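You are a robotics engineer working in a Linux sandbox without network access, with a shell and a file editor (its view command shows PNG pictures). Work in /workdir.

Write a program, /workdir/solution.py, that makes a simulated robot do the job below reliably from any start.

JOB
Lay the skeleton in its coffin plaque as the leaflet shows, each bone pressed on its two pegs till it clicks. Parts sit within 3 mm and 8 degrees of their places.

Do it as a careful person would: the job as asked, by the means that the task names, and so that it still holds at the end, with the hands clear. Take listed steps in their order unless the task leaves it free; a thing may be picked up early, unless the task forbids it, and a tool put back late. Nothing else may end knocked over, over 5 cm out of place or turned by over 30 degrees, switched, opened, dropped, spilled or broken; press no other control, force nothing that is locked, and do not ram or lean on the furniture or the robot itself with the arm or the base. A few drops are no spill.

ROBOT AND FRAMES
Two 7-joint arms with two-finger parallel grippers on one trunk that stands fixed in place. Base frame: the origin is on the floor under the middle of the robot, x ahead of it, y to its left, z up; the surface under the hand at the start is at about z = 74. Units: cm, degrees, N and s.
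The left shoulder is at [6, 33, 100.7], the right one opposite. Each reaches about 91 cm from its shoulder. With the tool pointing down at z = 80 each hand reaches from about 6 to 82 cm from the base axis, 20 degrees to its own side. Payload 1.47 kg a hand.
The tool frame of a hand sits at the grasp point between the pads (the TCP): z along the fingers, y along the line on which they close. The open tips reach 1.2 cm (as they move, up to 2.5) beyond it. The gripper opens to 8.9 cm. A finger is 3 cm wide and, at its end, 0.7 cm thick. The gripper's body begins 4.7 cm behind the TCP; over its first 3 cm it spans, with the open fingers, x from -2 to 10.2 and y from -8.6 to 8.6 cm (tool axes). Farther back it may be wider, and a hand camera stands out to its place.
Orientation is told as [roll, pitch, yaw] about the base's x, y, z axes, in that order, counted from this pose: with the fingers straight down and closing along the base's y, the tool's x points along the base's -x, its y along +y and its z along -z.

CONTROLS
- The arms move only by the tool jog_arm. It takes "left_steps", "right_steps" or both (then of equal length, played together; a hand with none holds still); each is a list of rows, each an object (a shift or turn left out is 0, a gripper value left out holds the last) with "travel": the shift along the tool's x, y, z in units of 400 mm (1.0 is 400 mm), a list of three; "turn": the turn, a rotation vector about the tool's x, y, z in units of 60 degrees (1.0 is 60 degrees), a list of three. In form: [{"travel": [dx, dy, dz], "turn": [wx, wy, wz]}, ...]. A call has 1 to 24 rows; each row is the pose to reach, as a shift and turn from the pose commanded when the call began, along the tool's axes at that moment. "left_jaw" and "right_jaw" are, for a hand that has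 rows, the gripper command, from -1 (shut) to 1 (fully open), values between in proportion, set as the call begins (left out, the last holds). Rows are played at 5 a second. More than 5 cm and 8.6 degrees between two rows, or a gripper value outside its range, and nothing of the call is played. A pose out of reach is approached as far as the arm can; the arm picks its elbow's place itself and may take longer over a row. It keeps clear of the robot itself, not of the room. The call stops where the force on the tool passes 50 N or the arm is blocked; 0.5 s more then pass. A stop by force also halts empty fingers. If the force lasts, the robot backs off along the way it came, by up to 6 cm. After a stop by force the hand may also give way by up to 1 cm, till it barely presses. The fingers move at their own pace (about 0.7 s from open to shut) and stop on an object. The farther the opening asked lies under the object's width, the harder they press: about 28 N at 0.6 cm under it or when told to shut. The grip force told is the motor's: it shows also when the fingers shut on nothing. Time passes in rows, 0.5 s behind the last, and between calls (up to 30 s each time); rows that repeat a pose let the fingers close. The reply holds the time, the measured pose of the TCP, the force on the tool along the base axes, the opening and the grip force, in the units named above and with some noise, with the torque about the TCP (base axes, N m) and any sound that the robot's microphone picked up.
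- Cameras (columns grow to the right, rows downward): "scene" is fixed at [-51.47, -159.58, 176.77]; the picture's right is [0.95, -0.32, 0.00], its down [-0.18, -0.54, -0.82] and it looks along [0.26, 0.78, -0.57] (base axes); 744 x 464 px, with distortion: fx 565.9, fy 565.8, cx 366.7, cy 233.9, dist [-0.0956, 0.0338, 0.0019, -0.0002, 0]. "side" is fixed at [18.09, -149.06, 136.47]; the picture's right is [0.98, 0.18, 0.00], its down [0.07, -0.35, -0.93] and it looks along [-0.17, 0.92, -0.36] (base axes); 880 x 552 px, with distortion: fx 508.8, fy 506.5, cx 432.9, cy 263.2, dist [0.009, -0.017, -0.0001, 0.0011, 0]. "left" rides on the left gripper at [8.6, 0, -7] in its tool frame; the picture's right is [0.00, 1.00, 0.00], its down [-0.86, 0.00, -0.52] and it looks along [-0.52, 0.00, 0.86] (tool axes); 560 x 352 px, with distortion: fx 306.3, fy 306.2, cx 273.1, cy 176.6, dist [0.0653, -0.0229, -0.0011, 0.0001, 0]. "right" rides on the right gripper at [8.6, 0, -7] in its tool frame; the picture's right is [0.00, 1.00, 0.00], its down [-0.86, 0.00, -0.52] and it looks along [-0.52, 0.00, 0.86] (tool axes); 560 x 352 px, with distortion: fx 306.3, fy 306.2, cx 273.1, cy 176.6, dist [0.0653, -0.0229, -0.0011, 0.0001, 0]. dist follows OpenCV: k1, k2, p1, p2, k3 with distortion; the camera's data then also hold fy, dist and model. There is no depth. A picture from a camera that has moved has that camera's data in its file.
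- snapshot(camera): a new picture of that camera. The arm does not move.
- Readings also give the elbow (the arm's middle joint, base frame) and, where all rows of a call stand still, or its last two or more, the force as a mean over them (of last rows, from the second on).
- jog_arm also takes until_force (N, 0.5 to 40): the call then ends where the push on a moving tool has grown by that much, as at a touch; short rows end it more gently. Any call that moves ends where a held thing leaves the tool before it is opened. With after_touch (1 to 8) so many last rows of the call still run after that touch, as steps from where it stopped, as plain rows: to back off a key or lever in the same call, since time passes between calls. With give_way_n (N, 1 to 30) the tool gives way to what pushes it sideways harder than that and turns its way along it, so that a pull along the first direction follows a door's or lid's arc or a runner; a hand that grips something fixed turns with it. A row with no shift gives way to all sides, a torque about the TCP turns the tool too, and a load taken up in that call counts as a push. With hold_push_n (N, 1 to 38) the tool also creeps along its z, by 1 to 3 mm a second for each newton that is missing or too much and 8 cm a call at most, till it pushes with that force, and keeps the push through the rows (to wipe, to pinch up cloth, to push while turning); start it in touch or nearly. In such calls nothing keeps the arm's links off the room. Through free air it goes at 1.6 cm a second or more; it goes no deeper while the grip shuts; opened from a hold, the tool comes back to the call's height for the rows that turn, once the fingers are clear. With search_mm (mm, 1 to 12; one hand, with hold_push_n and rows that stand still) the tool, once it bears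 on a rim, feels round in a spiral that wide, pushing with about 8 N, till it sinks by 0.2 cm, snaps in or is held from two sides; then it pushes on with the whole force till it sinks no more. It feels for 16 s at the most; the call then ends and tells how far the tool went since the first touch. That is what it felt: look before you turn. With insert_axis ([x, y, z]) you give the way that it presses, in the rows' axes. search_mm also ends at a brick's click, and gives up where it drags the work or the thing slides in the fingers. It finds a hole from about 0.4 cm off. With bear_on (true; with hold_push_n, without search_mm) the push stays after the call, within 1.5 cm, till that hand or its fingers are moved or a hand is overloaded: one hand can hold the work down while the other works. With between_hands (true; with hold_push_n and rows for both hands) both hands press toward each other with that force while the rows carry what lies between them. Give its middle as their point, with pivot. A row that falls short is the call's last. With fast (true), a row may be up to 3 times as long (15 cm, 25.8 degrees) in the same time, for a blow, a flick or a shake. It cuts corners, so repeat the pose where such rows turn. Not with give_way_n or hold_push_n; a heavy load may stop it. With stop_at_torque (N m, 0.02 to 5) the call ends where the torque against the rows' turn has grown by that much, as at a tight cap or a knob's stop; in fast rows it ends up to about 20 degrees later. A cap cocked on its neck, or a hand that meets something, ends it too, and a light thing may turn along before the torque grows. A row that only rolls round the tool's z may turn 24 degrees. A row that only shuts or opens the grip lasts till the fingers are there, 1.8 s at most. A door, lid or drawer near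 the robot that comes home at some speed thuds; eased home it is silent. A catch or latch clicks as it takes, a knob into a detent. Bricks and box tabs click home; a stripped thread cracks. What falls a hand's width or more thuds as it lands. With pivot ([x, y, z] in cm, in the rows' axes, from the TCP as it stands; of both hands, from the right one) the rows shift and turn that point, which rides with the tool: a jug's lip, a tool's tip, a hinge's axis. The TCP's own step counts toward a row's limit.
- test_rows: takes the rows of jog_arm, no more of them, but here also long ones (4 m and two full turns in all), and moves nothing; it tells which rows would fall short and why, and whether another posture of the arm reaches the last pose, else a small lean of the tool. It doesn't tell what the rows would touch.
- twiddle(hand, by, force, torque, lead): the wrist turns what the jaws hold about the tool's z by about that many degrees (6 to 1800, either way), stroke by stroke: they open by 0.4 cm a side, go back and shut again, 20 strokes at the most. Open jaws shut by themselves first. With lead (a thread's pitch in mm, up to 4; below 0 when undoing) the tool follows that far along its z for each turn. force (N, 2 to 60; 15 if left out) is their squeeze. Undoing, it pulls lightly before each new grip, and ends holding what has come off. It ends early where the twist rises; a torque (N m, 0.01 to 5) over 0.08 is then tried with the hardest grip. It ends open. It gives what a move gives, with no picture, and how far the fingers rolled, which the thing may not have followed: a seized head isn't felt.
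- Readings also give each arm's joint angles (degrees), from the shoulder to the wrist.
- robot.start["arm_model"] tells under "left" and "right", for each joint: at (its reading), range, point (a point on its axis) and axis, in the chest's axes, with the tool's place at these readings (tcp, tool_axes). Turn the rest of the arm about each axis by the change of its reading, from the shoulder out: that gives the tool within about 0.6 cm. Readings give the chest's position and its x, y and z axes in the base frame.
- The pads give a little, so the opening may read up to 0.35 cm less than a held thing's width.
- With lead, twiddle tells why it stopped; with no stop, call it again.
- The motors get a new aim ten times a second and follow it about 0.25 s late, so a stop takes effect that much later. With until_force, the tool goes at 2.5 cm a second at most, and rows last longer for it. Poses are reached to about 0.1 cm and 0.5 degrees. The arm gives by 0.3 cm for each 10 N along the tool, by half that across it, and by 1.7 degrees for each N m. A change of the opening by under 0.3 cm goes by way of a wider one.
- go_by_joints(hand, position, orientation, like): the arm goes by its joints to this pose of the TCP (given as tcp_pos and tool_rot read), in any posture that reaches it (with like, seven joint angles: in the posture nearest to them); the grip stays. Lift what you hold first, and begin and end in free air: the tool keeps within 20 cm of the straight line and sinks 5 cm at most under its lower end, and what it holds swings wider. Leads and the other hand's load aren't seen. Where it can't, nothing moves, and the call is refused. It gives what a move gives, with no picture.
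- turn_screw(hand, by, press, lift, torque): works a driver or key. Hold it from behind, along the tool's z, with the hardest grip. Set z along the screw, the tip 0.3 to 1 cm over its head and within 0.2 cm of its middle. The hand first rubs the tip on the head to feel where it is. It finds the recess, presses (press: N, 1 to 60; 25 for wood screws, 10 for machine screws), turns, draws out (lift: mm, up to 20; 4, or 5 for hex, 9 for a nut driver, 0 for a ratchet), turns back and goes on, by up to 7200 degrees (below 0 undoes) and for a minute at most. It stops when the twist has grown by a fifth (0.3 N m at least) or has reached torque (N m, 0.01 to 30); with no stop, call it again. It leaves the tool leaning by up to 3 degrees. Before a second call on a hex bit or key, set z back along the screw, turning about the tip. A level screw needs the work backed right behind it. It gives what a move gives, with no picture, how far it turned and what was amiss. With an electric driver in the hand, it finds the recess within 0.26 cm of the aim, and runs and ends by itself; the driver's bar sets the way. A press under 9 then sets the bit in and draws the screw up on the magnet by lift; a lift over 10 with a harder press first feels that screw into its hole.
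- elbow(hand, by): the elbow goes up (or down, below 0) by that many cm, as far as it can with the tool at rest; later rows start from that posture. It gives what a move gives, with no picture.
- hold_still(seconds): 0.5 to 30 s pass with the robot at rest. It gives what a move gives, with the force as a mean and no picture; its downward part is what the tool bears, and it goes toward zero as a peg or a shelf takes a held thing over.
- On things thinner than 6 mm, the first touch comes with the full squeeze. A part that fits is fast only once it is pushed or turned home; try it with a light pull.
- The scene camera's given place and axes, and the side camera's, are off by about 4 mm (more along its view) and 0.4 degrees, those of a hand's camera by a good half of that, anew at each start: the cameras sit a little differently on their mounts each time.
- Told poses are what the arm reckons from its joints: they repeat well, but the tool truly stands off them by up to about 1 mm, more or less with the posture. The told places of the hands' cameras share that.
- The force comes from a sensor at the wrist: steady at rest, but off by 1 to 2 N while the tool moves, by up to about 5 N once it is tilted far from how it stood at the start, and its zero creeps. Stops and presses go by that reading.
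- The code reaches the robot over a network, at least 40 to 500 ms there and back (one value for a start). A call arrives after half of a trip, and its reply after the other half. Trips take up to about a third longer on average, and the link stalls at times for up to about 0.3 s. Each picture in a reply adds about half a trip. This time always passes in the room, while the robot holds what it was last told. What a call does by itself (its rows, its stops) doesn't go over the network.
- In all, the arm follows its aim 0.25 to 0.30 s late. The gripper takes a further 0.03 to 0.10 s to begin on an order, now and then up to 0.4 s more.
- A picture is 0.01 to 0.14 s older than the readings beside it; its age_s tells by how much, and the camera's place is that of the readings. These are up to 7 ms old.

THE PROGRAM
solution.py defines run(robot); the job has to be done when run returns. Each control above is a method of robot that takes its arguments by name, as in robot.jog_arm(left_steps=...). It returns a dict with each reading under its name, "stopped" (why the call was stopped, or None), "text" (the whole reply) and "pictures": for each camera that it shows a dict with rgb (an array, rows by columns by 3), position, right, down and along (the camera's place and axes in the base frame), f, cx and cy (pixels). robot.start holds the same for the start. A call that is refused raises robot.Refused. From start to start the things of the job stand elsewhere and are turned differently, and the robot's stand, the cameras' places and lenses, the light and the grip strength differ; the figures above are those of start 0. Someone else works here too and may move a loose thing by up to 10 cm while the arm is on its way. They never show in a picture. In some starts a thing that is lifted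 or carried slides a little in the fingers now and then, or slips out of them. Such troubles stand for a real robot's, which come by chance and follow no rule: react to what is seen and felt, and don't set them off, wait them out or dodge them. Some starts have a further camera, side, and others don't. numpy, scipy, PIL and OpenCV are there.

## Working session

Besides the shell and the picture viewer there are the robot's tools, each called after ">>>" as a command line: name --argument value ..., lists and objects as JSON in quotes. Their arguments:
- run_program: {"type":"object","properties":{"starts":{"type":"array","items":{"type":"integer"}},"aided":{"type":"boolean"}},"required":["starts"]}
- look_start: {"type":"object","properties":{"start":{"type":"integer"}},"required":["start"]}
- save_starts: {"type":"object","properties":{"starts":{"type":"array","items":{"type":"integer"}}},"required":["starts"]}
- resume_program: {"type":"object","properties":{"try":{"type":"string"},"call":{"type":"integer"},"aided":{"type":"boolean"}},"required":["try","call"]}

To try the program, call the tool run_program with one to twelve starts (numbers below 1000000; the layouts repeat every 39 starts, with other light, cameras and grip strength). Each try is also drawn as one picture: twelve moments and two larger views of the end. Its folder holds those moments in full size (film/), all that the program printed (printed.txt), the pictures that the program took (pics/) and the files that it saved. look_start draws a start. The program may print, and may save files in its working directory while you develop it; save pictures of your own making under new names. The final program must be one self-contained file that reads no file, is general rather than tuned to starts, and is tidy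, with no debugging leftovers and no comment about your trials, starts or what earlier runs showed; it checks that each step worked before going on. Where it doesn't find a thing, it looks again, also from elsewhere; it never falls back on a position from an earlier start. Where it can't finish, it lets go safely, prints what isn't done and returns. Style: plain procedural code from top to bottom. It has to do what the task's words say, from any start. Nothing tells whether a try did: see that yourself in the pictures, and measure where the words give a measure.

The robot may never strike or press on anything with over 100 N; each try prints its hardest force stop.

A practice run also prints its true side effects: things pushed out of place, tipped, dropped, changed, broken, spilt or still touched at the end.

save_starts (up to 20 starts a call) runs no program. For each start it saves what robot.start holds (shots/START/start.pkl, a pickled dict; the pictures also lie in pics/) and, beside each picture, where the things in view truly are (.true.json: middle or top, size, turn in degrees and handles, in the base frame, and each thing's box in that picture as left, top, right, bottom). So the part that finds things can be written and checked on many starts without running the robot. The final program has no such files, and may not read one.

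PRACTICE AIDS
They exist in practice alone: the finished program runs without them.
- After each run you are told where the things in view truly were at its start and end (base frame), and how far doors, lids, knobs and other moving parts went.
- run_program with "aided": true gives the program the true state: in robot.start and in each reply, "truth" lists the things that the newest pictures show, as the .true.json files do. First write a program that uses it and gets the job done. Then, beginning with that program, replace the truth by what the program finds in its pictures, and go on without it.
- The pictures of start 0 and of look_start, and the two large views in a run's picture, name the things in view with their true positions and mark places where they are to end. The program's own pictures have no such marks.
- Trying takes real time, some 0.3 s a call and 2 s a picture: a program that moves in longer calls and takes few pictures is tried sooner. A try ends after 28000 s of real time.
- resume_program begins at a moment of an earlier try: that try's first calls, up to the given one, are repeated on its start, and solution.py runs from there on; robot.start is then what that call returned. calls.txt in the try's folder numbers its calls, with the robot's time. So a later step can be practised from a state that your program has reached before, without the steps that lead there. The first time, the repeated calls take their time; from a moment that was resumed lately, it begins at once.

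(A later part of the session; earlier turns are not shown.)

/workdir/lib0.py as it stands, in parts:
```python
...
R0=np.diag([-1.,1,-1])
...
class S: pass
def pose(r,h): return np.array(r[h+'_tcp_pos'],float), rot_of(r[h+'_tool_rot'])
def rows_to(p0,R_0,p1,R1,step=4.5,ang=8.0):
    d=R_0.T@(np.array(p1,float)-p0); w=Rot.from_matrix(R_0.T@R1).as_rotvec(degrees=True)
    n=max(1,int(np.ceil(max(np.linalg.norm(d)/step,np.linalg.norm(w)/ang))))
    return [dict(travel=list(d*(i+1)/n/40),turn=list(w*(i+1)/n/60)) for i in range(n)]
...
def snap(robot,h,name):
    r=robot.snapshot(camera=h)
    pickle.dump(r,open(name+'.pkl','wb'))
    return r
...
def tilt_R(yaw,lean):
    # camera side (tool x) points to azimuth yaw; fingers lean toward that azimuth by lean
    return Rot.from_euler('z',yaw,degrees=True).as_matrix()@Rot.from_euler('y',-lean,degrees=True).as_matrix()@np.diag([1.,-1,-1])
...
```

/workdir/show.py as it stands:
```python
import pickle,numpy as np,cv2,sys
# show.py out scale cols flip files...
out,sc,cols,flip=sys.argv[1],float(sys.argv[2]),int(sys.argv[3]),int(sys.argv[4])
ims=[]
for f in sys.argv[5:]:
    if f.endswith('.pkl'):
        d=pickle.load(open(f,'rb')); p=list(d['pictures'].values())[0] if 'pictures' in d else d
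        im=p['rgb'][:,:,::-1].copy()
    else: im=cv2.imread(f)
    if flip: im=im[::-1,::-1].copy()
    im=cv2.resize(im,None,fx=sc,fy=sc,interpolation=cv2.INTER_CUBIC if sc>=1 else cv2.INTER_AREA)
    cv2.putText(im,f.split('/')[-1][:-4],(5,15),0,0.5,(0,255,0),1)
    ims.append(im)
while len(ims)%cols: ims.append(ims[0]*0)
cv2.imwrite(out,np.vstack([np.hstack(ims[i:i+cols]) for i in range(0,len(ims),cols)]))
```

```bash
cd /workdir; cat > vis0.py <<'E'
import numpy as np, cv2, pickle, glob, json
from scipy.spatial.transform import Rotation as Rot
from scipy.optimize import least_squares
def load(f):
    d=pickle.load(open(f,'rb')); return list(d['pictures'].values())[0], d
def cam(p,fix=np.zeros(6)):
    A=np.array([p['right'],p['down'],p['along']],float).T
    u,_,vt=np.linalg.svd(A); A=u@vt
    return np.array(p['position'],float)+A@fix[:3], A@Rot.from_rotvec(fix[3:]).as_matrix()
def project(p,P,fix=np.zeros(6)):
    c,A=cam(p,fix); Q=(P-c)@A
    x,y=Q[...,0]/Q[...,2],Q[...,1]/Q[...,2]; k1,k2,p1,p2,k3=p['dist']; r=x*x+y*y
    g=1+r*(k1+r*(k2+r*k3))
    return np.stack([p['f']*(x*g+2*p1*x*y+p2*(r+2*x*x))+p['cx'],p['fy']*(y*g+p1*(r+2*y*y)+2*p2*x*y)+p['cy']],-1)
def back(p,uv,z,fix=np.zeros(6)):
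    K=np.array([[p['f'],0,p['cx']],[0,p['fy'],p['cy']],[0,0,1]])
    n=cv2.undistortPoints(np.array(uv,float).reshape(-1,1,2),K,np.array(p['dist'],float)).reshape(-1,2)
    c,A=cam(p,fix); d=np.c_[n,np.ones(len(n))]@A.T
    return c+d*((z-c[2])/d[:,2:])
def rect(p,c,yaw,z,w,h,s,fix=np.zeros(6)):
    xs=(np.arange(int(w*s))+.5)/s-w/2; ys=h/2-(np.arange(int(h*s))+.5)/s
    X,Y=np.meshgrid(xs,ys); a=np.radians(yaw)
    P=np.stack([c[0]+X*np.cos(a)-Y*np.sin(a),c[1]+X*np.sin(a)+Y*np.cos(a),X*0+z],-1)
    uv=project(p,P,fix).astype(np.float32)
    return cv2.remap(p['rgb'],uv[...,0],uv[...,1],cv2.INTER_CUBIC)
def pegblobs(p):
    im=cv2.GaussianBlur(p['rgb'].astype(np.float32),(0,0),0.6)
    f=np.log(im[...,0]+6)-np.log(im[...,2]+6)
    purple=(np.log(im[...,2]+6)-np.log(im[...,1]+6)>0.15)&(f<0)
    n,lab,st,ce=cv2.connectedComponentsWithStats((f>0.1).astype(np.uint8))
    out=[]
    for i in range(1,n):
        if 3<=st[i,4]<500:
            m=(lab==i).astype(np.uint8); ring=cv2.dilate(m,np.ones((7,7)))-cv2.dilate(m,np.ones((3,3)))
            if purple[ring>0].mean()>0.85: out.append((*ce[i],st[i,4]))
    return np.array(out).reshape(-1,3)
E
cat > ba.py <<'E'
from vis0 import *
R='runs/006_start3'
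V=[(h,load(f)[0]) for h in ('right','left') for f in sorted(glob.glob(f'{R}/p_{h}_*.pkl'))]
B=[pegblobs(p) for h,p in V]; print([len(b) for b in B])
P0=back(V[0][1],B[0][:,:2],75.5); 
pts=list(P0[:,:2])
for (h,p),b in zip(V,B):
    for q in back(p,b[:,:2],75.5)[:,:2]:
        if min(np.linalg.norm(np.array(pts)-q,axis=1))>0.75: pts.append(q)
pts=np.array(pts); print(len(pts))
x=np.r_[np.zeros(12),75.5,pts.ravel(),np.zeros(6*len(V))]
N=len(pts)
for it in range(3):
    obs=[]
    for k,((h,p),b) in enumerate(zip(V,B)):
        fx=x[:6] if h=='right' else x[6:12]
        q=back(p,b[:,:2],x[12],fx)[:,:2]; D=np.linalg.norm(q[:,None]-x[13:13+2*N].reshape(-1,2)[None],axis=2)
        ok=D.min(1)<(0.45 if it==0 else 0.2); obs.append((D.argmin(1)[ok],b[ok,:2]))
    def res(x):
        r=[]
        G=np.c_[x[13:13+2*N].reshape(-1,2),np.full(N,x[12])]
        for k,(h,p) in enumerate(V):
            fx=(x[:6] if h=='right' else x[6:12])+x[13+2*N+6*k:19+2*N+6*k]
            r.append((project(p,G[obs[k][0]],fx)-obs[k][1]).ravel())
        r.append(x[13+2*N:]/np.tile([.05,.05,.05,.001,.001,.001],len(V))*0.3)
        return np.concatenate(r)
    s=least_squares(res,x,loss='soft_l1',f_scale=0.5); x=s.x
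    print(sum(len(o[0]) for o in obs),np.sqrt(np.mean(s.fun**2)))
np.set_printoptions(precision=3,suppress=True)
print(x[:3],np.degrees(x[3:6]),x[6:9],np.degrees(x[9:12]),x[12])
print('per view',x[13+2*N:].reshape(-1,6).std(0))
G=x[13:13+2*N].reshape(-1,2); L=np.c_[-(G[:,1]+0.7),G[:,0]-59.4]
cnt=np.bincount(np.concatenate([o[0] for o in obs]),minlength=N)
for i in np.argsort(-L[:,1]): print(L[i],cnt[i])
np.save('fix3.npy',x[:12])
E
python3 ba.py
```

```text
[34, 21, 21, 6, 2, 16, 23, 14, 0, 6, 31, 19, 23, 13, 0, 16, 24, 15, 0, 6]Traceback (most recent call last):
  File "/workdir/ba.py", line 8, in <module>
    for q in back(p,b[:,:2],75.5)[:,:2]:
             ~~~~^^^^^^^^^^^^^^^^
  File "/workdir/vis0.py", line 17, in back
    n=cv2.undistortPoints(np.array(uv,float).reshape(-1,1,2),K,np.array(p['dist'],float)).reshape(-1,2)
      ~~~~~~~~~~~~~~~~~~~^^^^^^^^^^^^^^^^^^^^^^^^^^^^^^^^^^^^^^^^^^^^^^^^^^^^^^^^^^^^^^^^
cv2.error: OpenCV(4.12.0) /io/opencv/modules/calib3d/src/undistort.dispatch.cpp:347: error: (-215:Assertion failed) CV_IS_MAT(_src) && CV_IS_MAT(_dst) && (_src->rows == 1 || _src->cols == 1) && (_dst->rows == 1 || _dst->cols == 1) && _src->cols + _src->rows - 1 == _dst->rows + _dst->cols - 1 && (CV_MAT_TYPE(_src->type) == CV_32FC2 || CV_MAT_TYPE(_src->type) == CV_64FC2) && (CV_MAT_TYPE(_dst->type) == CV_32FC2 || CV_MAT_TYPE(_dst->type) == CV_64FC2) in function 'cvUndistortPointsInternal'
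```

```bash
cd /workdir; sed -i "s/^B=\[pegblobs(p) for h,p in V\].*/V=[v for v in V if len(pegblobs(v[1]))>3]; B=[pegblobs(p) for h,p in V]/" ba.py; python3 ba.py; cat > tm.py <<'E'
from vis0 import *
R='runs/006_start3'; fx=np.load('fix3.npy')
ims=[]
for f in sorted(glob.glob(R+'/b_*.pkl'),key=lambda f:int(f.split('_')[-1][:-4])):
    p,d=load(f); h=f.split('_')[-2]; i=int(f.split('_')[-1][:-4])
    T=json.load(open('shots/3/pics/000_scene.true.json'))['things']; t=T[i]
    im=rect(p,t['centre'],t['yaw'],75.1,6.4,6.4,50,fx[:6] if h=='right' else fx[6:])[:,:,::-1].copy()
    cv2.putText(im,t['name'][-12:],(5,15),0,0.5,(0,255,0),1); cv2.drawMarker(im,(160,160),(0,0,255),0,10)
    ims.append(im)
cv2.imwrite('v/t.png',np.vstack([np.hstack(ims[i:i+5]) for i in range(0,15,5)]))
E
python3 tm.py
```

```text
49
241 0.46742095211214296
283 0.2600993769807133
286 0.2611871953297151
[-0.264  0.158  0.171] [-0.108 -0.126 -0.047] [ 0.044 -0.07  -0.349] [-0.265  0.369 -0.321] 75.5098836516889
per view [0.015 0.012 0.02  0.    0.    0.   ]
[18.771 23.377] 2
[ 4.271 23.136] 1
[ 4.178 23.118] 1
[17.342 22.742] 1
[-18.469  22.735] 1
[ 7.714 22.371] 1
[ 7.765 22.34 ] 1
[18.424 21.985] 1
[16.195 21.715] 1
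[16.149 21.713] 1
[19.171 21.572] 1
[19.141 21.54 ] 1
[17.06  20.285] 2
[15.687 20.265] 1
[15.076 19.487] 1
[15.674 19.325] 2
[ 4.569 18.635] 1
[14.774 18.198] 1
[15.713 18.177] 1
[-0.821 10.934] 6
[ 0.979 10.91 ] 6
[0.048 7.427] 7
[-5.265  6.807] 9
[5.36  6.729] 9
[-5.289  4.709] 10
[5.338 4.626] 10
[0.024 4.31 ] 9
[-5.308  2.801] 10
[5.321 2.724] 10
[-1.8    1.729] 10
[1.805 1.702] 10
[-5.319  1.3  ] 10
[5.307 1.217] 9
[-5.327 -0.387] 9
[ 5.29  -0.468] 9
[-1.931 -1.078] 9
[ 1.884 -1.098] 11
[-5.341 -1.306] 7
[ 5.29  -1.374] 7
[-1.963 -4.481] 8
[ 1.854 -4.503] 8
[-1.965 -6.371] 8
[ 1.842 -6.401] 8
[-1.999 -8.989] 10
[ 1.825 -9.008] 11
[ -2.018 -10.696] 9
[  1.81  -10.721] 9
[ -2.025 -11.897] 8
[  1.799 -11.939] 8
```

View /workdir/v/t.png

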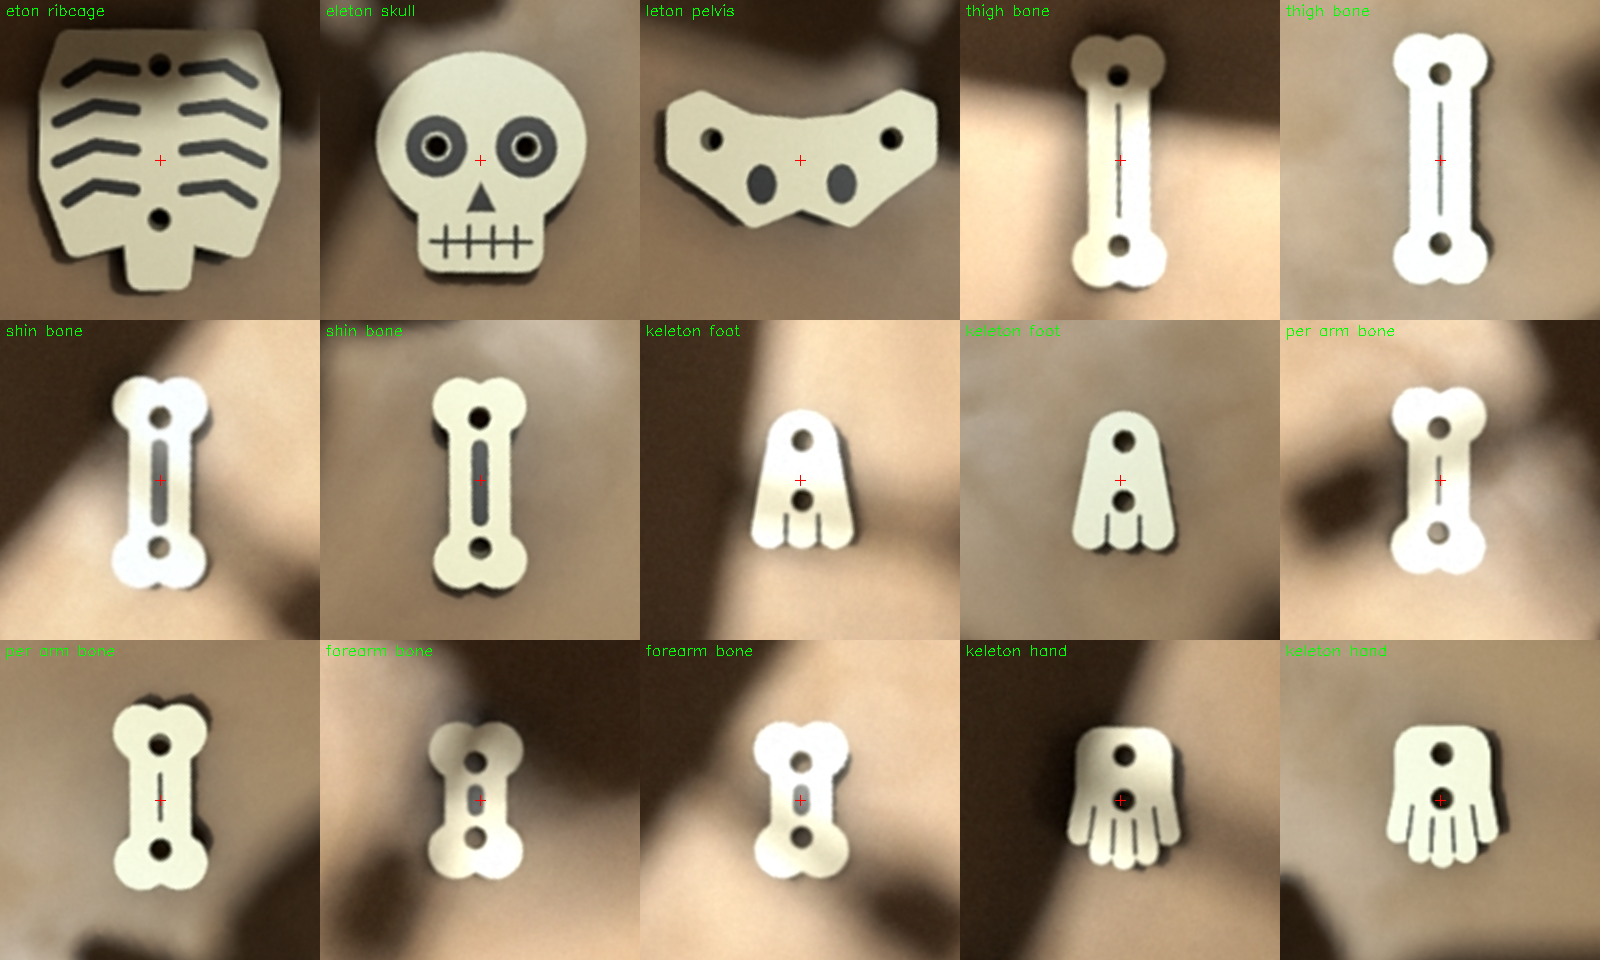

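```bash
cd /workdir; cat > reach.py <<'E'
import json,glob,pickle,numpy as np
def things(s):
    th={}
    for f in glob.glob(f'shots/{s}/pics/*.true.json'):
        for t in json.load(open(f))['things']: th[(t['name'],tuple(t['centre']))]=t
    return list(th.values())
def stretch(sg,p,az,ln,up=0):
    a,l=np.radians(az),np.radians(ln)
    z=np.array([np.sin(l)*np.cos(a),np.sin(l)*np.sin(a),-np.cos(l)]); x=np.array([np.cos(l)*np.cos(a),np.cos(l)*np.sin(a),np.sin(l)])
    tcp=np.array([p[0],p[1],p[2]+up])-2.5*z+1.5*x-0.8*np.array([np.cos(a),np.sin(a),0])
    v=tcp-24.7*z-np.array([6,33*sg,100.7]); al=v@z; pe=np.sqrt(v@v-al*al)
    return np.hypot(al,pe-7.6)
if __name__=='__main__':
  d=pickle.load(open('shots/0/start.pkl','rb'))['arm_model']['right']; P=np.array(d['point'])
  print(np.linalg.norm(P[3]-P[0]),np.linalg.norm(P[4]-P[3]),P[4],P[6],d['tcp'])
  for s in range(39):
    T=things(s); pl=[t for t in T if 'plaque' in t['name']][0]; a=np.radians(pl['yaw'])
    out=[]
    for nm,x,y in (('rib',0,5.5),('skull',0,10.6),('pel',0,1.3),('ua',5.3,5.7),('ua',-5.3,5.7),('fa',5.3,2),('fa',-5.3,2)):
        p=np.array(pl['centre'][:2])+[x*np.cos(a)-y*np.sin(a),x*np.sin(a)+y*np.cos(a)]
        out.append(min([l for l in range(0,80) for sg in (1,-1) if stretch(sg,[*p,75.1],pl['yaw']+90,l,3)<63.5]+[99]))
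    far=[]
    for t in T:
        if t is pl: continue
        c=t['centre']; best=min((stretch(sg,[c[0],c[1],74.1],np.degrees(np.arctan2(c[1]-33*sg,c[0]-6)),l,0)>63.8,l,sg) for sg in (1,-1) for l in range(0,75))
        if best[1]>25 or best[0]: far.append((t['name'][-8:],c[:2],t['yaw'],99 if best[0] else best[1]))
    print(s,out,far)
E
python3 reach.py
cat lib0.py > solution.py; cat >> solution.py <<'E'
def rpy(R): return list(Rot.from_matrix(R@R0).as_euler('xyz',degrees=True))
def ext(w): return 1.2+np.sqrt(5.5**2-(3.5465-(8.89-w)/2)**2)-4.2039
def rep(tag,h):
    r=S.r; extra=[l for l in r['text'].split('\n') if not l.startswith(('left','right','chest','time'))]
    print(tag,r[h+'_tcp_pos'],r[h+'_tool_rot'],r[h+'_force'],'w',r[h+'_gripper_width'],r[h+'_grip_force'],extra,[k for k in r if not k.startswith(('left','right','chest'))])
def mv(robot,h,p,R,hold=1,step=4.5,**kw):
    p0,Ra=pose(S.r,h); rows=rows_to(p0,Ra,p,R,step); rows=(rows+[rows[-1]]*hold)
    S.r=robot.jog_arm(**{h+'_steps':rows[:24]},**kw)
def tcp_for(corner,R,w): return np.array(corner)-R@[-1.5,0,ext(w)]
def run(robot):
    S.r=robot.start
    T=robot.start['truth']
    for h,sg in (('left',1),('right',-1)):
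        S.r=robot.go_by_joints(hand=h,position=[42,sg*38,98],orientation=rpy(tilt_R(sg*8,0)),like=[0,0,0,90,0,90,0])
    jobs=[('left',4,85+90-180,15,1.9,-1.0,(1.9,-2.8)),('right',11,-115+90,20,1.9,-1.4,(-5.3,5.7)),('right',15,-71+90,15,2.2,-1.2,(-5.3,-1.35)),('right',9,-23+90,15,2.0,-1.4,(-1.9,-11.5)),('right',2,128,0,4.2,-1.2,(0,10.6))]
    for n,(h,i,az,ln,w,yc,(sx,sy)) in enumerate(jobs[:4]):
        c=np.array(T[i]['centre']); R=tilt_R(az,ln); d=np.array([np.cos(np.radians(az)),np.sin(np.radians(az)),0])
        p=tcp_for([*(c+yc*d)[:2],74.15],R,1.9)
        J=lambda w:{h+'_jaw':w/4.445-1}
        mv(robot,h,p+[0,0,4],R,**J(w+1.2)); mv(robot,h,p+[0,0,1],R); mv(robot,h,p,R); rep('down',h)
        mv(robot,h,p,R,hold=3,**{h+'_jaw':-1}); rep('grip',h); snap(robot,h,'g%d_0'%n)
        mv(robot,h,p+[0,0,4],R); R=tilt_R(0,ln)
        q=tcp_for([59.4+sy+yc,-0.73+sx,75.15],R,1.9)
        mv(robot,h,q+[-3,0,2.5],R); snap(robot,h,'g%d_1'%n)
        mv(robot,h,q+[0,0,1.5],R); mv(robot,h,q+[0,0,1.5],R); rep('above %s'%q,h)
        for k in range(14):
            p0,Ra=pose(S.r,h)
            S.r=robot.jog_arm(**{h+'_steps':rows_to(p0,Ra,p0-[0,0,0.15],Ra)}); rep('  step',h)
            if S.r[h+'_force'][2]>18: break
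        snap(robot,h,'g%d_2'%n)
        p0,Ra=pose(S.r,h); mv(robot,h,p0,Ra,hold=3,**J(w+0.8)); rep('open',h)
        mv(robot,h,q+[-3,0,3.5],R); r=snap(robot,h,'g%d_3'%n); print([t for t in r['truth'] if t['name']==T[i]['name'] or 'plaque' in t['name']])
        if h=='left': mv(robot,h,[42,38,98],tilt_R(0,0))
        else: mv(robot,h,q+[-3,0,6],R)
E
```

```text
29.770203224029224 35.11513206582028 [ 37.93 -19.37  29.09] [ 43.89 -14.65  19.4 ] [43.9, -14.65, 4.42]
0 [3, 14, 0, 8, 0, 0, 0] []
1 [0, 7, 0, 2, 0, 0, 0] []
2 [0, 1, 0, 0, 0, 0, 0] []
3 [0, 4, 0, 0, 0, 0, 0] []
4 [0, 1, 0, 0, 0, 0, 0] []
5 [2, 13, 0, 0, 5, 0, 0] []
6 [0, 5, 0, 0, 0, 0, 0] []
7 [2, 13, 0, 0, 0, 0, 0] []
8 [1, 12, 0, 7, 0, 0, 0] []
9 [0, 0, 0, 0, 0, 0, 0] []
10 [11, 23, 2, 16, 8, 8, 0] []
11 [7, 18, 0, 11, 4, 3, 0] []
12 [0, 0, 0, 0, 0, 0, 0] []
13 [0, 6, 0, 0, 0, 0, 0] []
14 [0, 0, 0, 0, 0, 0, 0] []
15 [6, 17, 0, 11, 3, 3, 0] []
16 [2, 13, 0, 0, 0, 0, 0] []
17 [4, 15, 0, 8, 1, 0, 0] [('arm bone', [88.6, 37.6], 136.0, 29)]
18 [0, 8, 0, 0, 3, 0, 0] []
19 [0, 6, 0, 0, 0, 0, 0] []
20 [0, 0, 0, 0, 0, 0, 0] []
21 [0, 0, 0, 0, 0, 0, 0] []
22 [0, 2, 0, 0, 0, 0, 0] []
23 [0, 0, 0, 0, 0, 0, 0] []
24 [0, 7, 0, 1, 0, 0, 0] []
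25 [12, 24, 3, 16, 8, 8, 0] []
26 [0, 6, 0, 0, 0, 0, 0] []
27 [0, 0, 0, 0, 0, 0, 0] []
28 [2, 13, 0, 0, 0, 0, 0] []
29 [0, 0, 0, 0, 0, 0, 0] []
30 [13, 25, 4, 10, 9, 2, 1] []
31 [12, 23, 3, 7, 11, 0, 3] []
32 [0, 3, 0, 0, 0, 0, 0] []
33 [0, 0, 0, 0, 0, 0, 0] []
34 [0, 0, 0, 0, 0, 0, 0] []
35 [0, 11, 0, 0, 0, 0, 0] []
36 [3, 14, 0, 7, 0, 0, 0] []
37 [13, 25, 4, 8, 10, 0, 2] [('arm bone', [90.8, -30.9], -58.0, 36)]
38 [0, 0, 0, 0, 0, 0, 0] []
```

>>> run_program --starts '[3]' --aided true

```text
start 3: the program ran to its end; ended at 132 s after 118 calls; force stops 0; side effects: none; picture: runs/007_start3/film.png
truly, at the start (base frame, cm): coffin plaque middle [59.4, -0.7, 75.0], turned -90.0 degrees; flat skeleton ribcage middle [74.5, -31.3, 74.5], turned 93.0 degrees; flat skeleton skull middle [68.9, -21.5, 74.5], turned 38.0 degrees; flat skeleton pelvis middle [62.6, -30.0, 74.5], turned 111.0 degrees; thigh bone middle [69.6, 17.6, 74.5], turned 85.0 degrees; thigh bone middle [39.8, -1.3, 74.5], turned -79.0 degrees; shin bone middle [63.5, 24.6, 74.5], turned 31.0 degrees; shin bone middle [46.5, -23.3, 74.5], turned 37.0 degrees; flat skeleton foot middle [64.5, 12.3, 74.5], turned -10.0 degrees; flat skeleton foot middle [38.3, -13.6, 74.5], turned -23.0 degrees; upper arm bone middle [38.6, 20.2, 74.5], turned 132.0 degrees; upper arm bone middle [61.7, -18.6, 74.5], turned -115.0 degrees; forearm bone middle [33.9, 3.3, 74.5], turned 68.0 degrees; forearm bone middle [49.3, 11.9, 74.5], turned 9.0 degrees; flat skeleton hand middle [79.8, 25.0, 74.5], turned 15.0 degrees; flat skeleton hand middle [54.9, -15.2, 74.5], turned -71.0 degrees
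truly, at the end (base frame, cm): coffin plaque middle [59.3, -0.7, 75.0], turned -90.0 degrees; flat skeleton ribcage middle [74.5, -31.3, 74.5], turned 93.0 degrees; flat skeleton skull middle [68.9, -21.5, 74.5], turned 38.0 degrees; flat skeleton pelvis middle [62.6, -30.0, 74.5], turned 111.0 degrees; thigh bone middle [56.5, 1.2, 75.9], turned 90.0 degrees; thigh bone middle [39.8, -1.3, 74.5], turned -79.0 degrees; shin bone middle [63.5, 24.6, 74.5], turned 31.0 degrees; shin bone middle [46.5, -23.3, 74.5], turned 37.0 degrees; flat skeleton foot middle [64.5, 12.3, 74.5], turned -10.0 degrees; flat skeleton foot middle [47.9, -2.5, 75.8], turned -92.0 degrees; upper arm bone middle [38.6, 20.2, 74.5], turned 132.0 degrees; upper arm bone middle [65.0, -6.0, 75.8], turned -89.0 degrees; forearm bone middle [33.9, 3.3, 74.5], turned 68.0 degrees; forearm bone middle [49.3, 11.9, 74.5], turned 9.0 degrees; flat skeleton hand middle [79.8, 25.0, 74.5], turned 15.0 degrees; flat skeleton hand middle [58.0, -6.0, 75.8], turned -90.0 degrees
312] [47.31, -2.56, 79.48] [-0.2, 14.9, 179.9] [-0.3, 0.0, 0.1] w 2.0 24.3 [] ['stopped', 'text', 'time', 'truth', 'pictures']
  step [47.3, -2.57, 79.24] [-0.2, 14.9, 179.8] [-0.3, 0.0, 0.2] w 2.0 24.0 [] ['stopped', 'text', 'time', 'truth', 'pictures']
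  step [47.29, -2.54, 79.16] [-0.2, 14.9, 179.8] [-0.3, 0.0, 0.2] w 2.0 24.4 [] ['stopped', 'text', 'time', 'truth', 'pictures']
  step [47.28, -2.57, 79.05] [-0.2, 14.9, 179.9] [-0.2, -0.1, 0.3] w 2.0 23.7 [] ['stopped', 'text', 'time', 'truth', 'pictures']
  step [47.32, -2.56, 78.87] [-0.2, 14.9, 179.9] [-0.5, 0.1, 0.5] w 2.0 23.8 [] ['stopped', 'text', 'time', 'truth', 'pictures']
  step [47.36, -2.53, 78.8] [-0.2, 15.0, 179.8] [1.5, 0.0, 0.9] w 2.0 23.5 [] ['stopped', 'text', 'time', 'truth', 'pictures']
  step [47.31, -2.51, 78.59] [-0.2, 15.1, 179.8] [2.4, 0.1, 1.1] w 2.0 23.7 [] ['stopped', 'text', 'time', 'truth', 'pictures']
  step [47.3, -2.54, 78.49] [-0.3, 15.0, 179.8] [2.7, 0.6, 1.2] w 2.0 24.0 [] ['stopped', 'text', 'time', 'truth', 'pictures']
  step [47.31, -2.56, 78.19] [-0.1, 14.8, 179.9] [1.3, 0.3, -0.7] w 2.0 23.4 ['heard: snap'] ['stopped', 'text', 'time', 'heard', 'truth', 'pictures']
  step [47.3, -2.56, 78.19] [-0.2, 14.9, 179.9] [-0.5, -0.9, 2.4] w 2.0 23.7 [] ['stopped', 'text', 'time', 'truth', 'pictures']
  step [47.3, -2.56, 78.18] [-0.2, 15.0, 179.9] [-1.4, -1.7, 5.2] w 2.0 23.3 [] ['stopped', 'text', 'time', 'truth', 'pictures']
  step [47.3, -2.55, 78.17] [-0.2, 15.0, 179.9] [-2.6, -2.9, 9.0] w 2.0 23.9 [] ['stopped', 'text', 'time', 'truth', 'pictures']
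  step [47.3, -2.55, 78.17] [-0.2, 15.0, 179.8] [-3.5, -3.8, 11.3] w 2.0 23.5 [] ['stopped', 'text', 'time', 'truth', 'pictures']
  step [47.31, -2.54, 78.16] [-0.2, 15.0, 179.8] [-2.5, -3.8, 12.3] w 2.0 23.7 [] ['stopped', 'text', 'time', 'truth', 'pictures']
  step [47.31, -2.53, 78.15] [-0.1, 15.1, 179.9] [-4.0, -5.3, 16.7] w 2.0 23.8 [] ['stopped', 'text', 'time', 'truth', 'pictures']
open [47.31, -2.54, 78.16] [0.0, 14.8, 180.0] [-0.1, -0.2, 0.1] w 2.81 0.1 [] ['stopped', 'text', 'time', 'truth', 'pictures']
[{'name': 'coffin plaque', 'centre': [59.3, -0.7, 75.0], 'size': [17.4, 28.0, 2.0], 'yaw': -90.0, 'tilt': 0, 'foot_top_z': [74.0, 76.0]}, {'name': 'flat skeleton foot', 'centre': [64.5, 12.3, 74.5], 'size': [2.0, 2.8, 1.1], 'yaw': -10.0, 'tilt': 0, 'foot_top_z': [74.0, 75.1]}, {'name': 'flat skeleton foot', 'centre': [47.9, -2.5, 75.8], 'size': [2.0, 2.8, 1.1], 'yaw': -92.0, 'tilt': 0, 'foot_top_z': [75.2, 76.3]}]
```

```bash
cd /workdir; R=$(ls -d runs/*|tail -1); echo $R; sed "s/\['stopped', 'text', 'time'.*//" $R/printed.txt | cut -c1-330; python3 show.py v/a.png 0.75 4 0 $R/g*.pkl
```

```text
runs/007_start3
down [69.41, 17.66, 77.03] [0.1, 15.1, 174.9] [0.1, 0.2, 0.0] w 3.07 0.1 [] 
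grip [69.45, 17.58, 77.17] [0.2, 15.4, 175.4] [-0.6, 0.3, 4.3] w 1.4 23.1 [] 
above [56.40291293  1.17       77.94904312] [56.41, 1.11, 79.5] [0.0, 14.9, 179.9] [0.3, -0.2, 0.1] w 1.4 24.1 [] 
  step [56.31, 1.12, 79.4] [0.0, 14.9, 179.9] [-0.1, 0.2, 0.0] w 1.4 23.4 [] 
  step [56.34, 1.11, 79.16] [0.0, 14.9, 179.9] [-0.1, -0.1, 0.2] w 1.4 23.4 [] 
  step [56.33, 1.13, 79.06] [0.0, 14.9, 179.9] [0.1, 0.1, -0.1] w 1.4 24.0 [] 
  step [56.34, 1.13, 78.97] [0.0, 14.9, 179.9] [0.1, 0.2, -0.1] w 1.4 24.2 [] 
  step [56.33, 1.17, 78.74] [0.0, 14.9, 180.0] [0.2, 1.1, 0.3] w 1.4 24.6 [] 
  step [56.35, 1.18, 78.69] [0.0, 15.0, 180.0] [0.2, 0.9, 0.5] w 1.4 24.1 [] 
  step [56.32, 1.18, 78.54] [-0.1, 14.9, -180.0] [0.3, 2.1, 0.1] w 1.4 23.5 [] 
  step [56.35, 1.17, 78.4] [0.0, 15.0, 180.0] [-0.5, 2.1, 1.8] w 1.4 23.7 [] 
  step [56.36, 1.15, 78.39] [0.0, 15.1, -179.9] [-1.5, 3.4, 4.1] w 1.4 23.8 [] 
  step [56.37, 1.16, 78.37] [0.1, 15.2, -180.0] [-2.3, 3.1, 5.6] w 1.4 23.8 [] 
  step [56.37, 1.15, 78.36] [0.1, 15.3, -179.9] [-4.0, 3.8, 8.8] w 1.4 24.4 [] 
  step [56.38, 1.15, 78.35] [0.1, 15.4, -179.9] [-4.9, 4.5, 10.4] w 1.4 23.8 [] 
  step [56.38, 1.14, 78.35] [0.2, 15.4, -179.9] [-5.9, 5.0, 12.0] w 1.4 24.0 [] 
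  step [56.36, 1.14, 78.33] [0.3, 15.5, -179.7] [-7.9, 6.5, 15.0] w 1.4 24.0 [] 
open [56.31, 1.17, 78.37] [0.3, 15.6, -179.6] [0.2, -0.2, 0.1] w 2.68 0.1 [] 
[{'name': 'coffin plaque', 'centre': [59.4, -0.7, 75.0], 'size': [17.4, 28.0, 2.0], 'yaw': -90.0, 'tilt': 0, 'foot_top_z': [74.0, 76.0]}, {'name': 'thigh bone', 'centre': [56.6, 1.2, 75.9], 'size': [1.9, 5.0, 1.1], 'yaw': 90.0, 'tilt': 0, 'foot_top_z': [75.3, 76.4]}, {'name': 'thigh bone', 'centre': [39.8, -1.3, 74.5], 'size': [
down [60.9, -18.28, 76.98] [0.2, 19.9, 155.0] [-0.4, 0.0, 0.1] w 3.12 0.0 [] 
grip [60.92, -18.23, 77.02] [-0.5, 20.2, 154.8] [-0.3, -0.2, 0.3] w 1.85 23.3 [] 
above [64.25590492 -6.03       78.00837039] [64.24, -6.0, 79.54] [0.1, 20.0, -179.8] [-0.4, -0.1, 0.1] w 1.85 24.1 [] 
  step [64.24, -5.98, 79.4] [0.1, 20.0, -179.8] [-0.4, -0.1, 0.1] w 1.85 23.8 [] 
  step [64.24, -5.99, 79.19] [0.2, 20.0, -179.8] [-0.4, 0.0, 0.1] w 1.85 23.9 [] 
  step [64.23, -5.98, 79.09] [0.1, 20.0, -179.8] [-0.4, -0.2, 0.2] w 1.85 23.9 [] 
  step [64.24, -6.04, 78.87] [-0.2, 20.0, -180.0] [-0.7, 0.0, 0.5] w 1.85 23.8 [] 
  step [64.24, -6.05, 78.83] [-0.3, 20.1, 180.0] [-0.6, -0.9, 1.4] w 1.85 24.2 [] 
  step [64.26, -6.05, 78.82] [-0.2, 20.1, 179.8] [-2.0, -1.8, 3.9] w 1.85 24.0 [] 
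  step [64.23, -6.05, 78.49] [-0.1, 20.1, 179.8] [-0.7, -1.9, 0.4] w 1.85 23.9 [] 
  step [64.25, -6.02, 78.35] [-0.1, 20.1, 179.9] [-0.3, -1.7, 0.8] w 1.85 23.9 [] 
  step [64.22, -6.04, 78.3] [-0.2, 20.1, 179.9] [-0.6, -1.1, 2.1] w 1.85 24.3 [] 
  step [64.22, -6.05, 78.19] [0.0, 20.1, 180.0] [-2.0, -1.7, 3.6] w 1.85 23.2 ['heard: snap'] 
  step [64.22, -6.05, 78.18] [-0.1, 20.2, 180.0] [-2.0, -1.8, 5.4] w 1.85 24.0 [] 
  step [64.22, -6.04, 78.18] [-0.1, 20.1, -180.0] [-2.9, -2.2, 7.2] w 1.85 23.7 [] 
  step [64.23, -6.04, 78.18] [-0.2, 20.1, 179.9] [-4.4, -3.2, 10.2] w 1.85 23.9 [] 
  step [64.23, -6.04, 78.18] [-0.2, 20.1, 179.9] [-5.3, -3.7, 11.7] w 1.85 24.0 [] 
open [64.24, -6.04, 78.19] [-0.1, 20.0, 180.0] [-0.5, -0.2, 0.2] w 2.68 0.0 [] 
[{'name': 'coffin plaque', 'centre': [59.4, -0.7, 75.0], 'size': [17.4, 28.0, 2.0], 'yaw': -90.0, 'tilt': 0, 'foot_top_z': [74.0, 76.0]}, {'name': 'upper arm bone', 'centre': [38.6, 20.2, 74.5], 'size': [1.9, 3.7, 1.1], 'yaw': 132.0, 'tilt': 0, 'foot_top_z': [74.0, 75.1]}, {'name': 'upper arm bone', 'centre': [65.1, -6.0, 75.8],
down [54.58, -15.29, 77.02] [0.1, 14.8, -160.8] [-0.2, 0.1, 0.3] w 3.35 0.1 [] 
grip [54.55, -15.39, 76.98] [-0.1, 15.5, -160.9] [-0.2, 0.8, 2.9] w 2.21 24.3 [] 
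above [57.65291293 -6.03       77.94904312] [57.67, -5.99, 79.45] [0.2, 14.8, 179.9] [-0.5, 0.0, 0.2] w 2.21 24.2 [] 
  step [57.69, -6.02, 79.33] [0.2, 14.8, 179.9] [-0.3, 0.0, 0.3] w 2.21 23.8 [] 
  step [57.68, -6.0, 79.11] [0.2, 14.8, 179.9] [-0.4, 0.0, 0.2] w 2.21 24.3 [] 
  step [57.69, -6.0, 79.02] [0.2, 14.8, 179.9] [-0.3, 0.0, 0.3] w 2.21 24.1 [] 
  step [57.69, -6.0, 78.79] [0.2, 14.8, 179.9] [-0.3, 0.1, 0.1] w 2.21 23.6 [] 
  step [57.71, -5.97, 78.69] [0.2, 14.8, 179.9] [-0.2, 0.2, 0.4] w 2.21 24.0 [] 
  step [57.69, -5.98, 78.6] [0.2, 14.8, 179.9] [-0.2, 0.0, 0.2] w 2.21 24.0 [] 
  step [57.68, -5.98, 78.38] [0.2, 14.8, 179.9] [-0.2, 0.0, 0.3] w 2.21 24.0 [] 
  step [57.71, -5.98, 78.28] [0.2, 14.8, 179.9] [-0.6, -0.3, 1.9] w 2.21 23.9 [] 
  step [57.69, -5.98, 78.19] [0.2, 14.8, 179.9] [-1.0, -0.4, 2.6] w 2.21 24.2 ['heard: snap'] 
  step [57.69, -5.98, 78.19] [0.2, 14.9, 179.9] [-2.5, -1.4, 6.7] w 2.21 23.5 [] 
  step [57.69, -5.98, 78.19] [0.2, 14.9, 179.9] [-3.2, -2.0, 8.2] w 2.21 23.4 [] 
  step [57.69, -5.98, 78.19] [0.2, 14.9, 179.9] [-4.1, -2.5, 9.9] w 2.21 23.3 [] 
  step [57.7, -5.97, 78.19] [0.2, 14.9, 179.9] [-5.8, -3.6, 13.2] w 2.21 23.8 [] 
  step [57.7, -5.97, 78.19] [0.2, 14.8, 179.9] [-6.4, -3.9, 14.9] w 2.21 23.3 [] 
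open [57.71, -5.98, 78.2] [0.2, 14.8, 179.9] [-0.2, -0.1, 0.2] w 2.99 0.1 [] 
[{'name': 'coffin plaque', 'centre': [59.4, -0.7, 75.0], 'size': [17.4, 28.0, 2.0], 'yaw': -90.0, 'tilt': 0, 'foot_top_z': [74.0, 76.0]}, {'name': 'flat skeleton hand', 'centre': [79.8, 25.0, 74.5], 'size': [2.2, 2.8, 1.1], 'yaw': 15.0, 'tilt': 0, 'foot_top_z': [74.0, 75.1]}, {'name': 'flat skeleton hand', 'centre': [58.1, -5.9,
down [38.0, -14.07, 77.01] [-0.1, 15.1, -113.1] [-0.1, 0.2, 0.2] w 3.2 0.0 [] 
grip [38.13, -14.15, 76.99] [0.1, 14.6, -113.1] [-0.8, 0.0, 2.7] w 2.0 24.2 [] 
above [47.30291293 -2.63       77.94904312] [47.31, -2.56, 79.48] [-0.2, 14.9, 179.9] [-0.3, 0.0, 0.1] w 2.0 24.3 [] 
  step [47.3, -2.57, 79.24] [-0.2, 14.9, 179.8] [-0.3, 0.0, 0.2] w 2.0 24.0 [] 
  step [47.29, -2.54, 79.16] [-0.2, 14.9, 179.8] [-0.3, 0.0, 0.2] w 2.0 24.4 [] 
  step [47.28, -2.57, 79.05] [-0.2, 14.9, 179.9] [-0.2, -0.1, 0.3] w 2.0 23.7 [] 
  step [47.32, -2.56, 78.87] [-0.2, 14.9, 179.9] [-0.5, 0.1, 0.5] w 2.0 23.8 [] 
  step [47.36, -2.53, 78.8] [-0.2, 15.0, 179.8] [1.5, 0.0, 0.9] w 2.0 23.5 [] 
  step [47.31, -2.51, 78.59] [-0.2, 15.1, 179.8] [2.4, 0.1, 1.1] w 2.0 23.7 [] 
  step [47.3, -2.54, 78.49] [-0.3, 15.0, 179.8] [2.7, 0.6, 1.2] w 2.0 24.0 [] 
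  step [47.31, -2.56, 78.19] [-0.1, 14.8, 179.9] [1.3, 0.3, -0.7] w 2.0 23.4 ['heard: snap'] 
  step [47.3, -2.56, 78.19] [-0.2, 14.9, 179.9] [-0.5, -0.9, 2.4] w 2.0 23.7 [] 
  step [47.3, -2.56, 78.18] [-0.2, 15.0, 179.9] [-1.4, -1.7, 5.2] w 2.0 23.3 [] 
  step [47.3, -2.55, 78.17] [-0.2, 15.0, 179.9] [-2.6, -2.9, 9.0] w 2.0 23.9 [] 
  step [47.3, -2.55, 78.17] [-0.2, 15.0, 179.8] [-3.5, -3.8, 11.3] w 2.0 23.5 [] 
  step [47.31, -2.54, 78.16] [-0.2, 15.0, 179.8] [-2.5, -3.8, 12.3] w 2.0 23.7 [] 
  step [47.31, -2.53, 78.15] [-0.1, 15.1, 179.9] [-4.0, -5.3, 16.7] w 2.0 23.8 [] 
open [47.31, -2.54, 78.16] [0.0, 14.8, 180.0] [-0.1, -0.2, 0.1] w 2.81 0.1 [] 
[{'name': 'coffin plaque', 'centre': [59.3, -0.7, 75.0], 'size': [17.4, 28.0, 2.0], 'yaw': -90.0, 'tilt': 0, 'foot_top_z': [74.0, 76.0]}, {'name': 'flat skeleton foot', 'centre': [64.5, 12.3, 74.5], 'size': [2.0, 2.8, 1.1], 'yaw': -10.0, 'tilt': 0, 'foot_top_z': [74.0, 75.1]}, {'name': 'flat skeleton foot', 'centre': [47.9, -2.5
```

View /workdir/v/a.png

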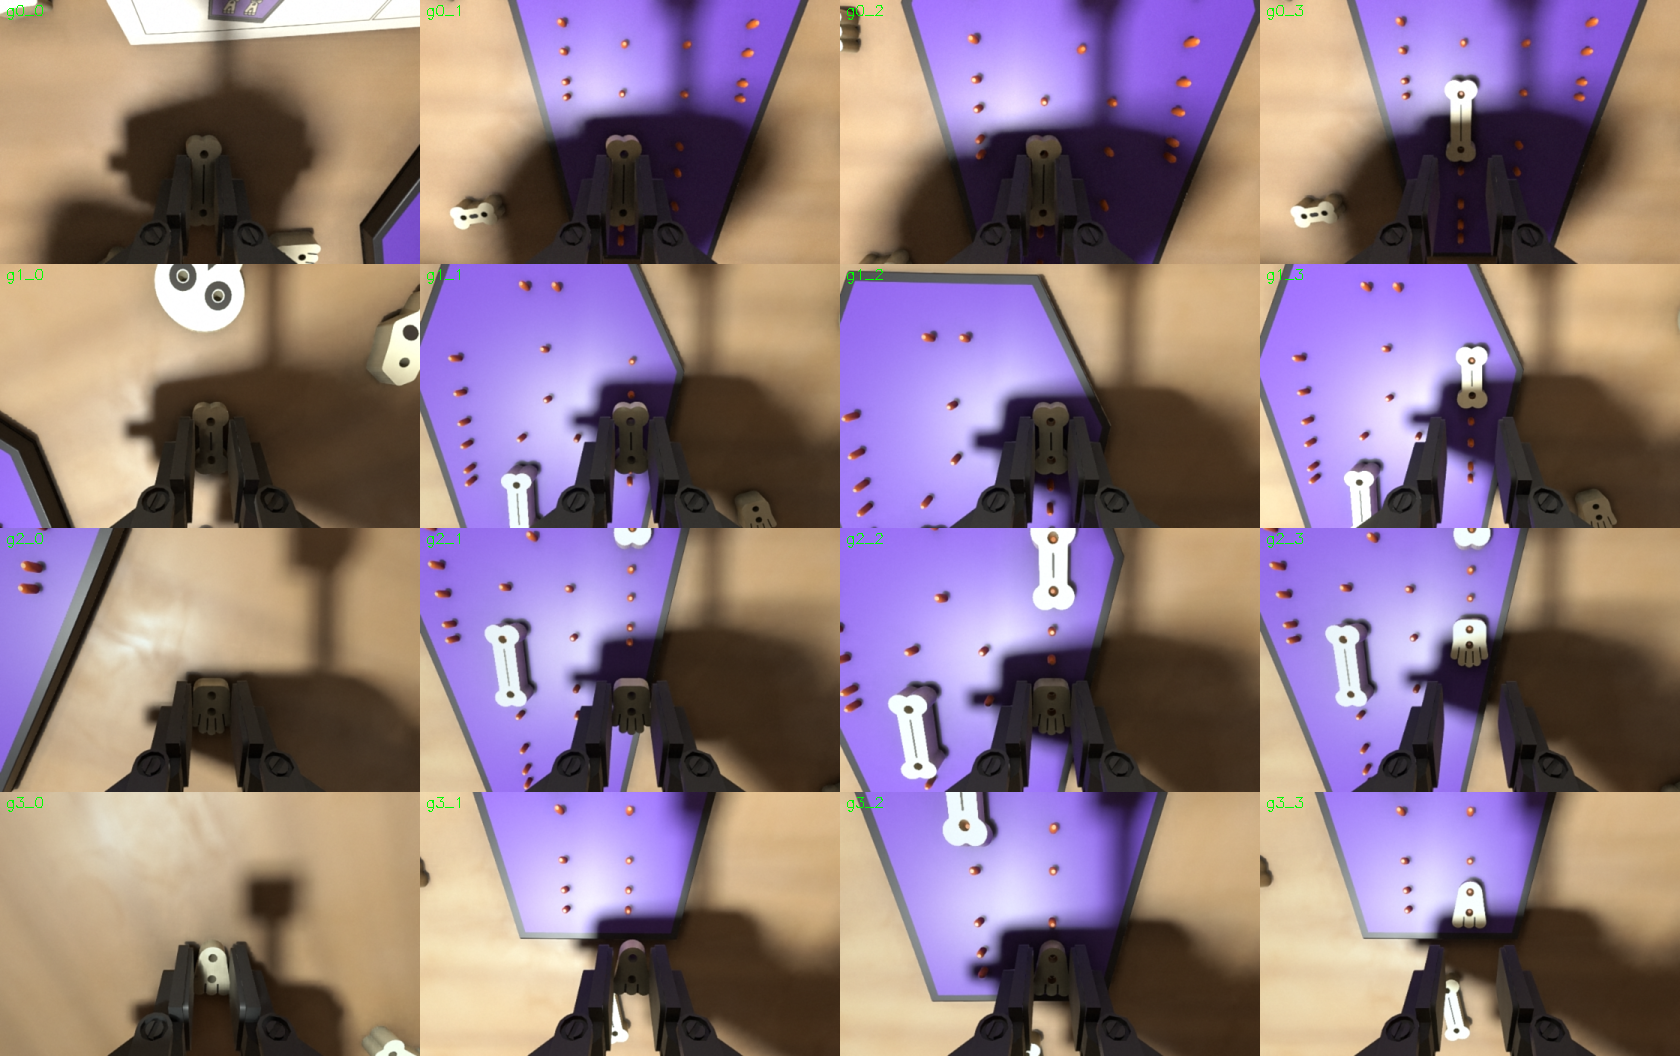

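```bash
cd /workdir; cat > m2.py <<'E'
from vis0 import *
fx=np.load('fix3.npy')
p,_=load('runs/006_start3/p_right_0.pkl')
im=rect(p,[59.4,-0.73],-90.4,75.2,20,30,28,fx[:6])[:,:,::-1].copy()
f=im[...,0].astype(float)-im[...,1]; m=(np.log(im[...,0]+6.)-np.log(im[...,1]+6.)>0.17).astype(np.uint8)
c=max(cv2.findContours(m,cv2.RETR_EXTERNAL,cv2.CHAIN_APPROX_NONE)[0],key=len)
print([(round((x+.5)/28-10,2),round(15-(y+.5)/28,2)) for x,y in cv2.approxPolyDP(c,6,True)[:,0]])
# leaflet corners by two views
def tri(obs):
    A=np.zeros((3,3));b=np.zeros(3)
    for p,uv in obs:
        c,_=cam(p,fx[:6]); d=back(p,[uv],c[2]-1,fx[:6])[0]-c; d/=np.linalg.norm(d); M=np.eye(3)-np.outer(d,d); A+=M;b+=M@c
    return np.linalg.solve(A,b).round(1)
L=lambda n:load(f'runs/005_start3/{n}.pkl')[0]
fl=lambda x,y,s,ox=0,oy=0:(559.5-(x-ox)/s,351.5-(y-oy)/s)
print('top of "4" cell right',tri([(L('b0'),fl(1048,257,2.5)),(L('b1'),fl(469,42,1.5))]))
print('cell 8 top left',tri([(L('b0'),fl(803,463,2.5)),(L('b1'),fl(236,254,1.5)),(L('b6'),fl(1056,1084,1.5,840,1056))]))
print('above cell top left',tri([(L('b0'),fl(801,672,2.5)),(L('b1'),fl(241,449,1.5)),(L('b6'),fl(1068,1310,1.5,840,1056))]))
print('bottom right',tri([(L('b5'),fl(735,1520,1.5,0,1056)),(L('b6'),fl(1320,1518,1.5,840,1056))]))
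ims=[]
for s in (17,37,7,21,36,5):
    d=pickle.load(open(f'shots/{s}/start.pkl','rb'))
    a=[rect(d['pictures'][h],[62,8],-90,74.5,130,84,3.2) for h in ('left','right')]
    w=np.zeros(a[0].shape[:2],bool); w[:,:208]=1
    ims.append(np.where(w[...,None],a[0],a[1])[:,:,::-1])
cv2.imwrite('v/a.png',np.hstack([cv2.resize(im,None,fx=804/840,fy=804/840)[:804],np.vstack([np.hstack(ims[i:i+2]) for i in (0,2,4)])]))
E
python3 m2.py
```

```text
[(np.float64(-4.23), np.float64(13.62)), (np.float64(-8.34), np.float64(6.05)), (np.float64(-5.88), np.float64(-6.41)), (np.float64(-5.59), np.float64(-6.7)), (np.float64(-5.62), np.float64(-6.2)), (np.float64(-3.77), np.float64(-5.05)), (np.float64(-2.41), np.float64(-7.27)), (np.float64(-2.98), np.float64(-8.95)), (np.float64(-3.77), np.float64(-9.91)), (np.float64(-5.3), np.float64(-9.38)), (np.float64(-4.8), np.float64(-13.3)), (np.float64(-4.27), np.float64(-13.55)), (np.float64(4.55), np.float64(-13.62)), (np.float64(8.27), np.float64(6.12)), (np.float64(4.3), np.float64(13.59))]
top of "4" cell right [ 89.6 -20.9  98. ]
cell 8 top left [ 85.9 -10.9  90.2]
above cell top left [ 81.2 -10.8  82.7]
bottom right [ 76.2 -21.6  74.8]
```

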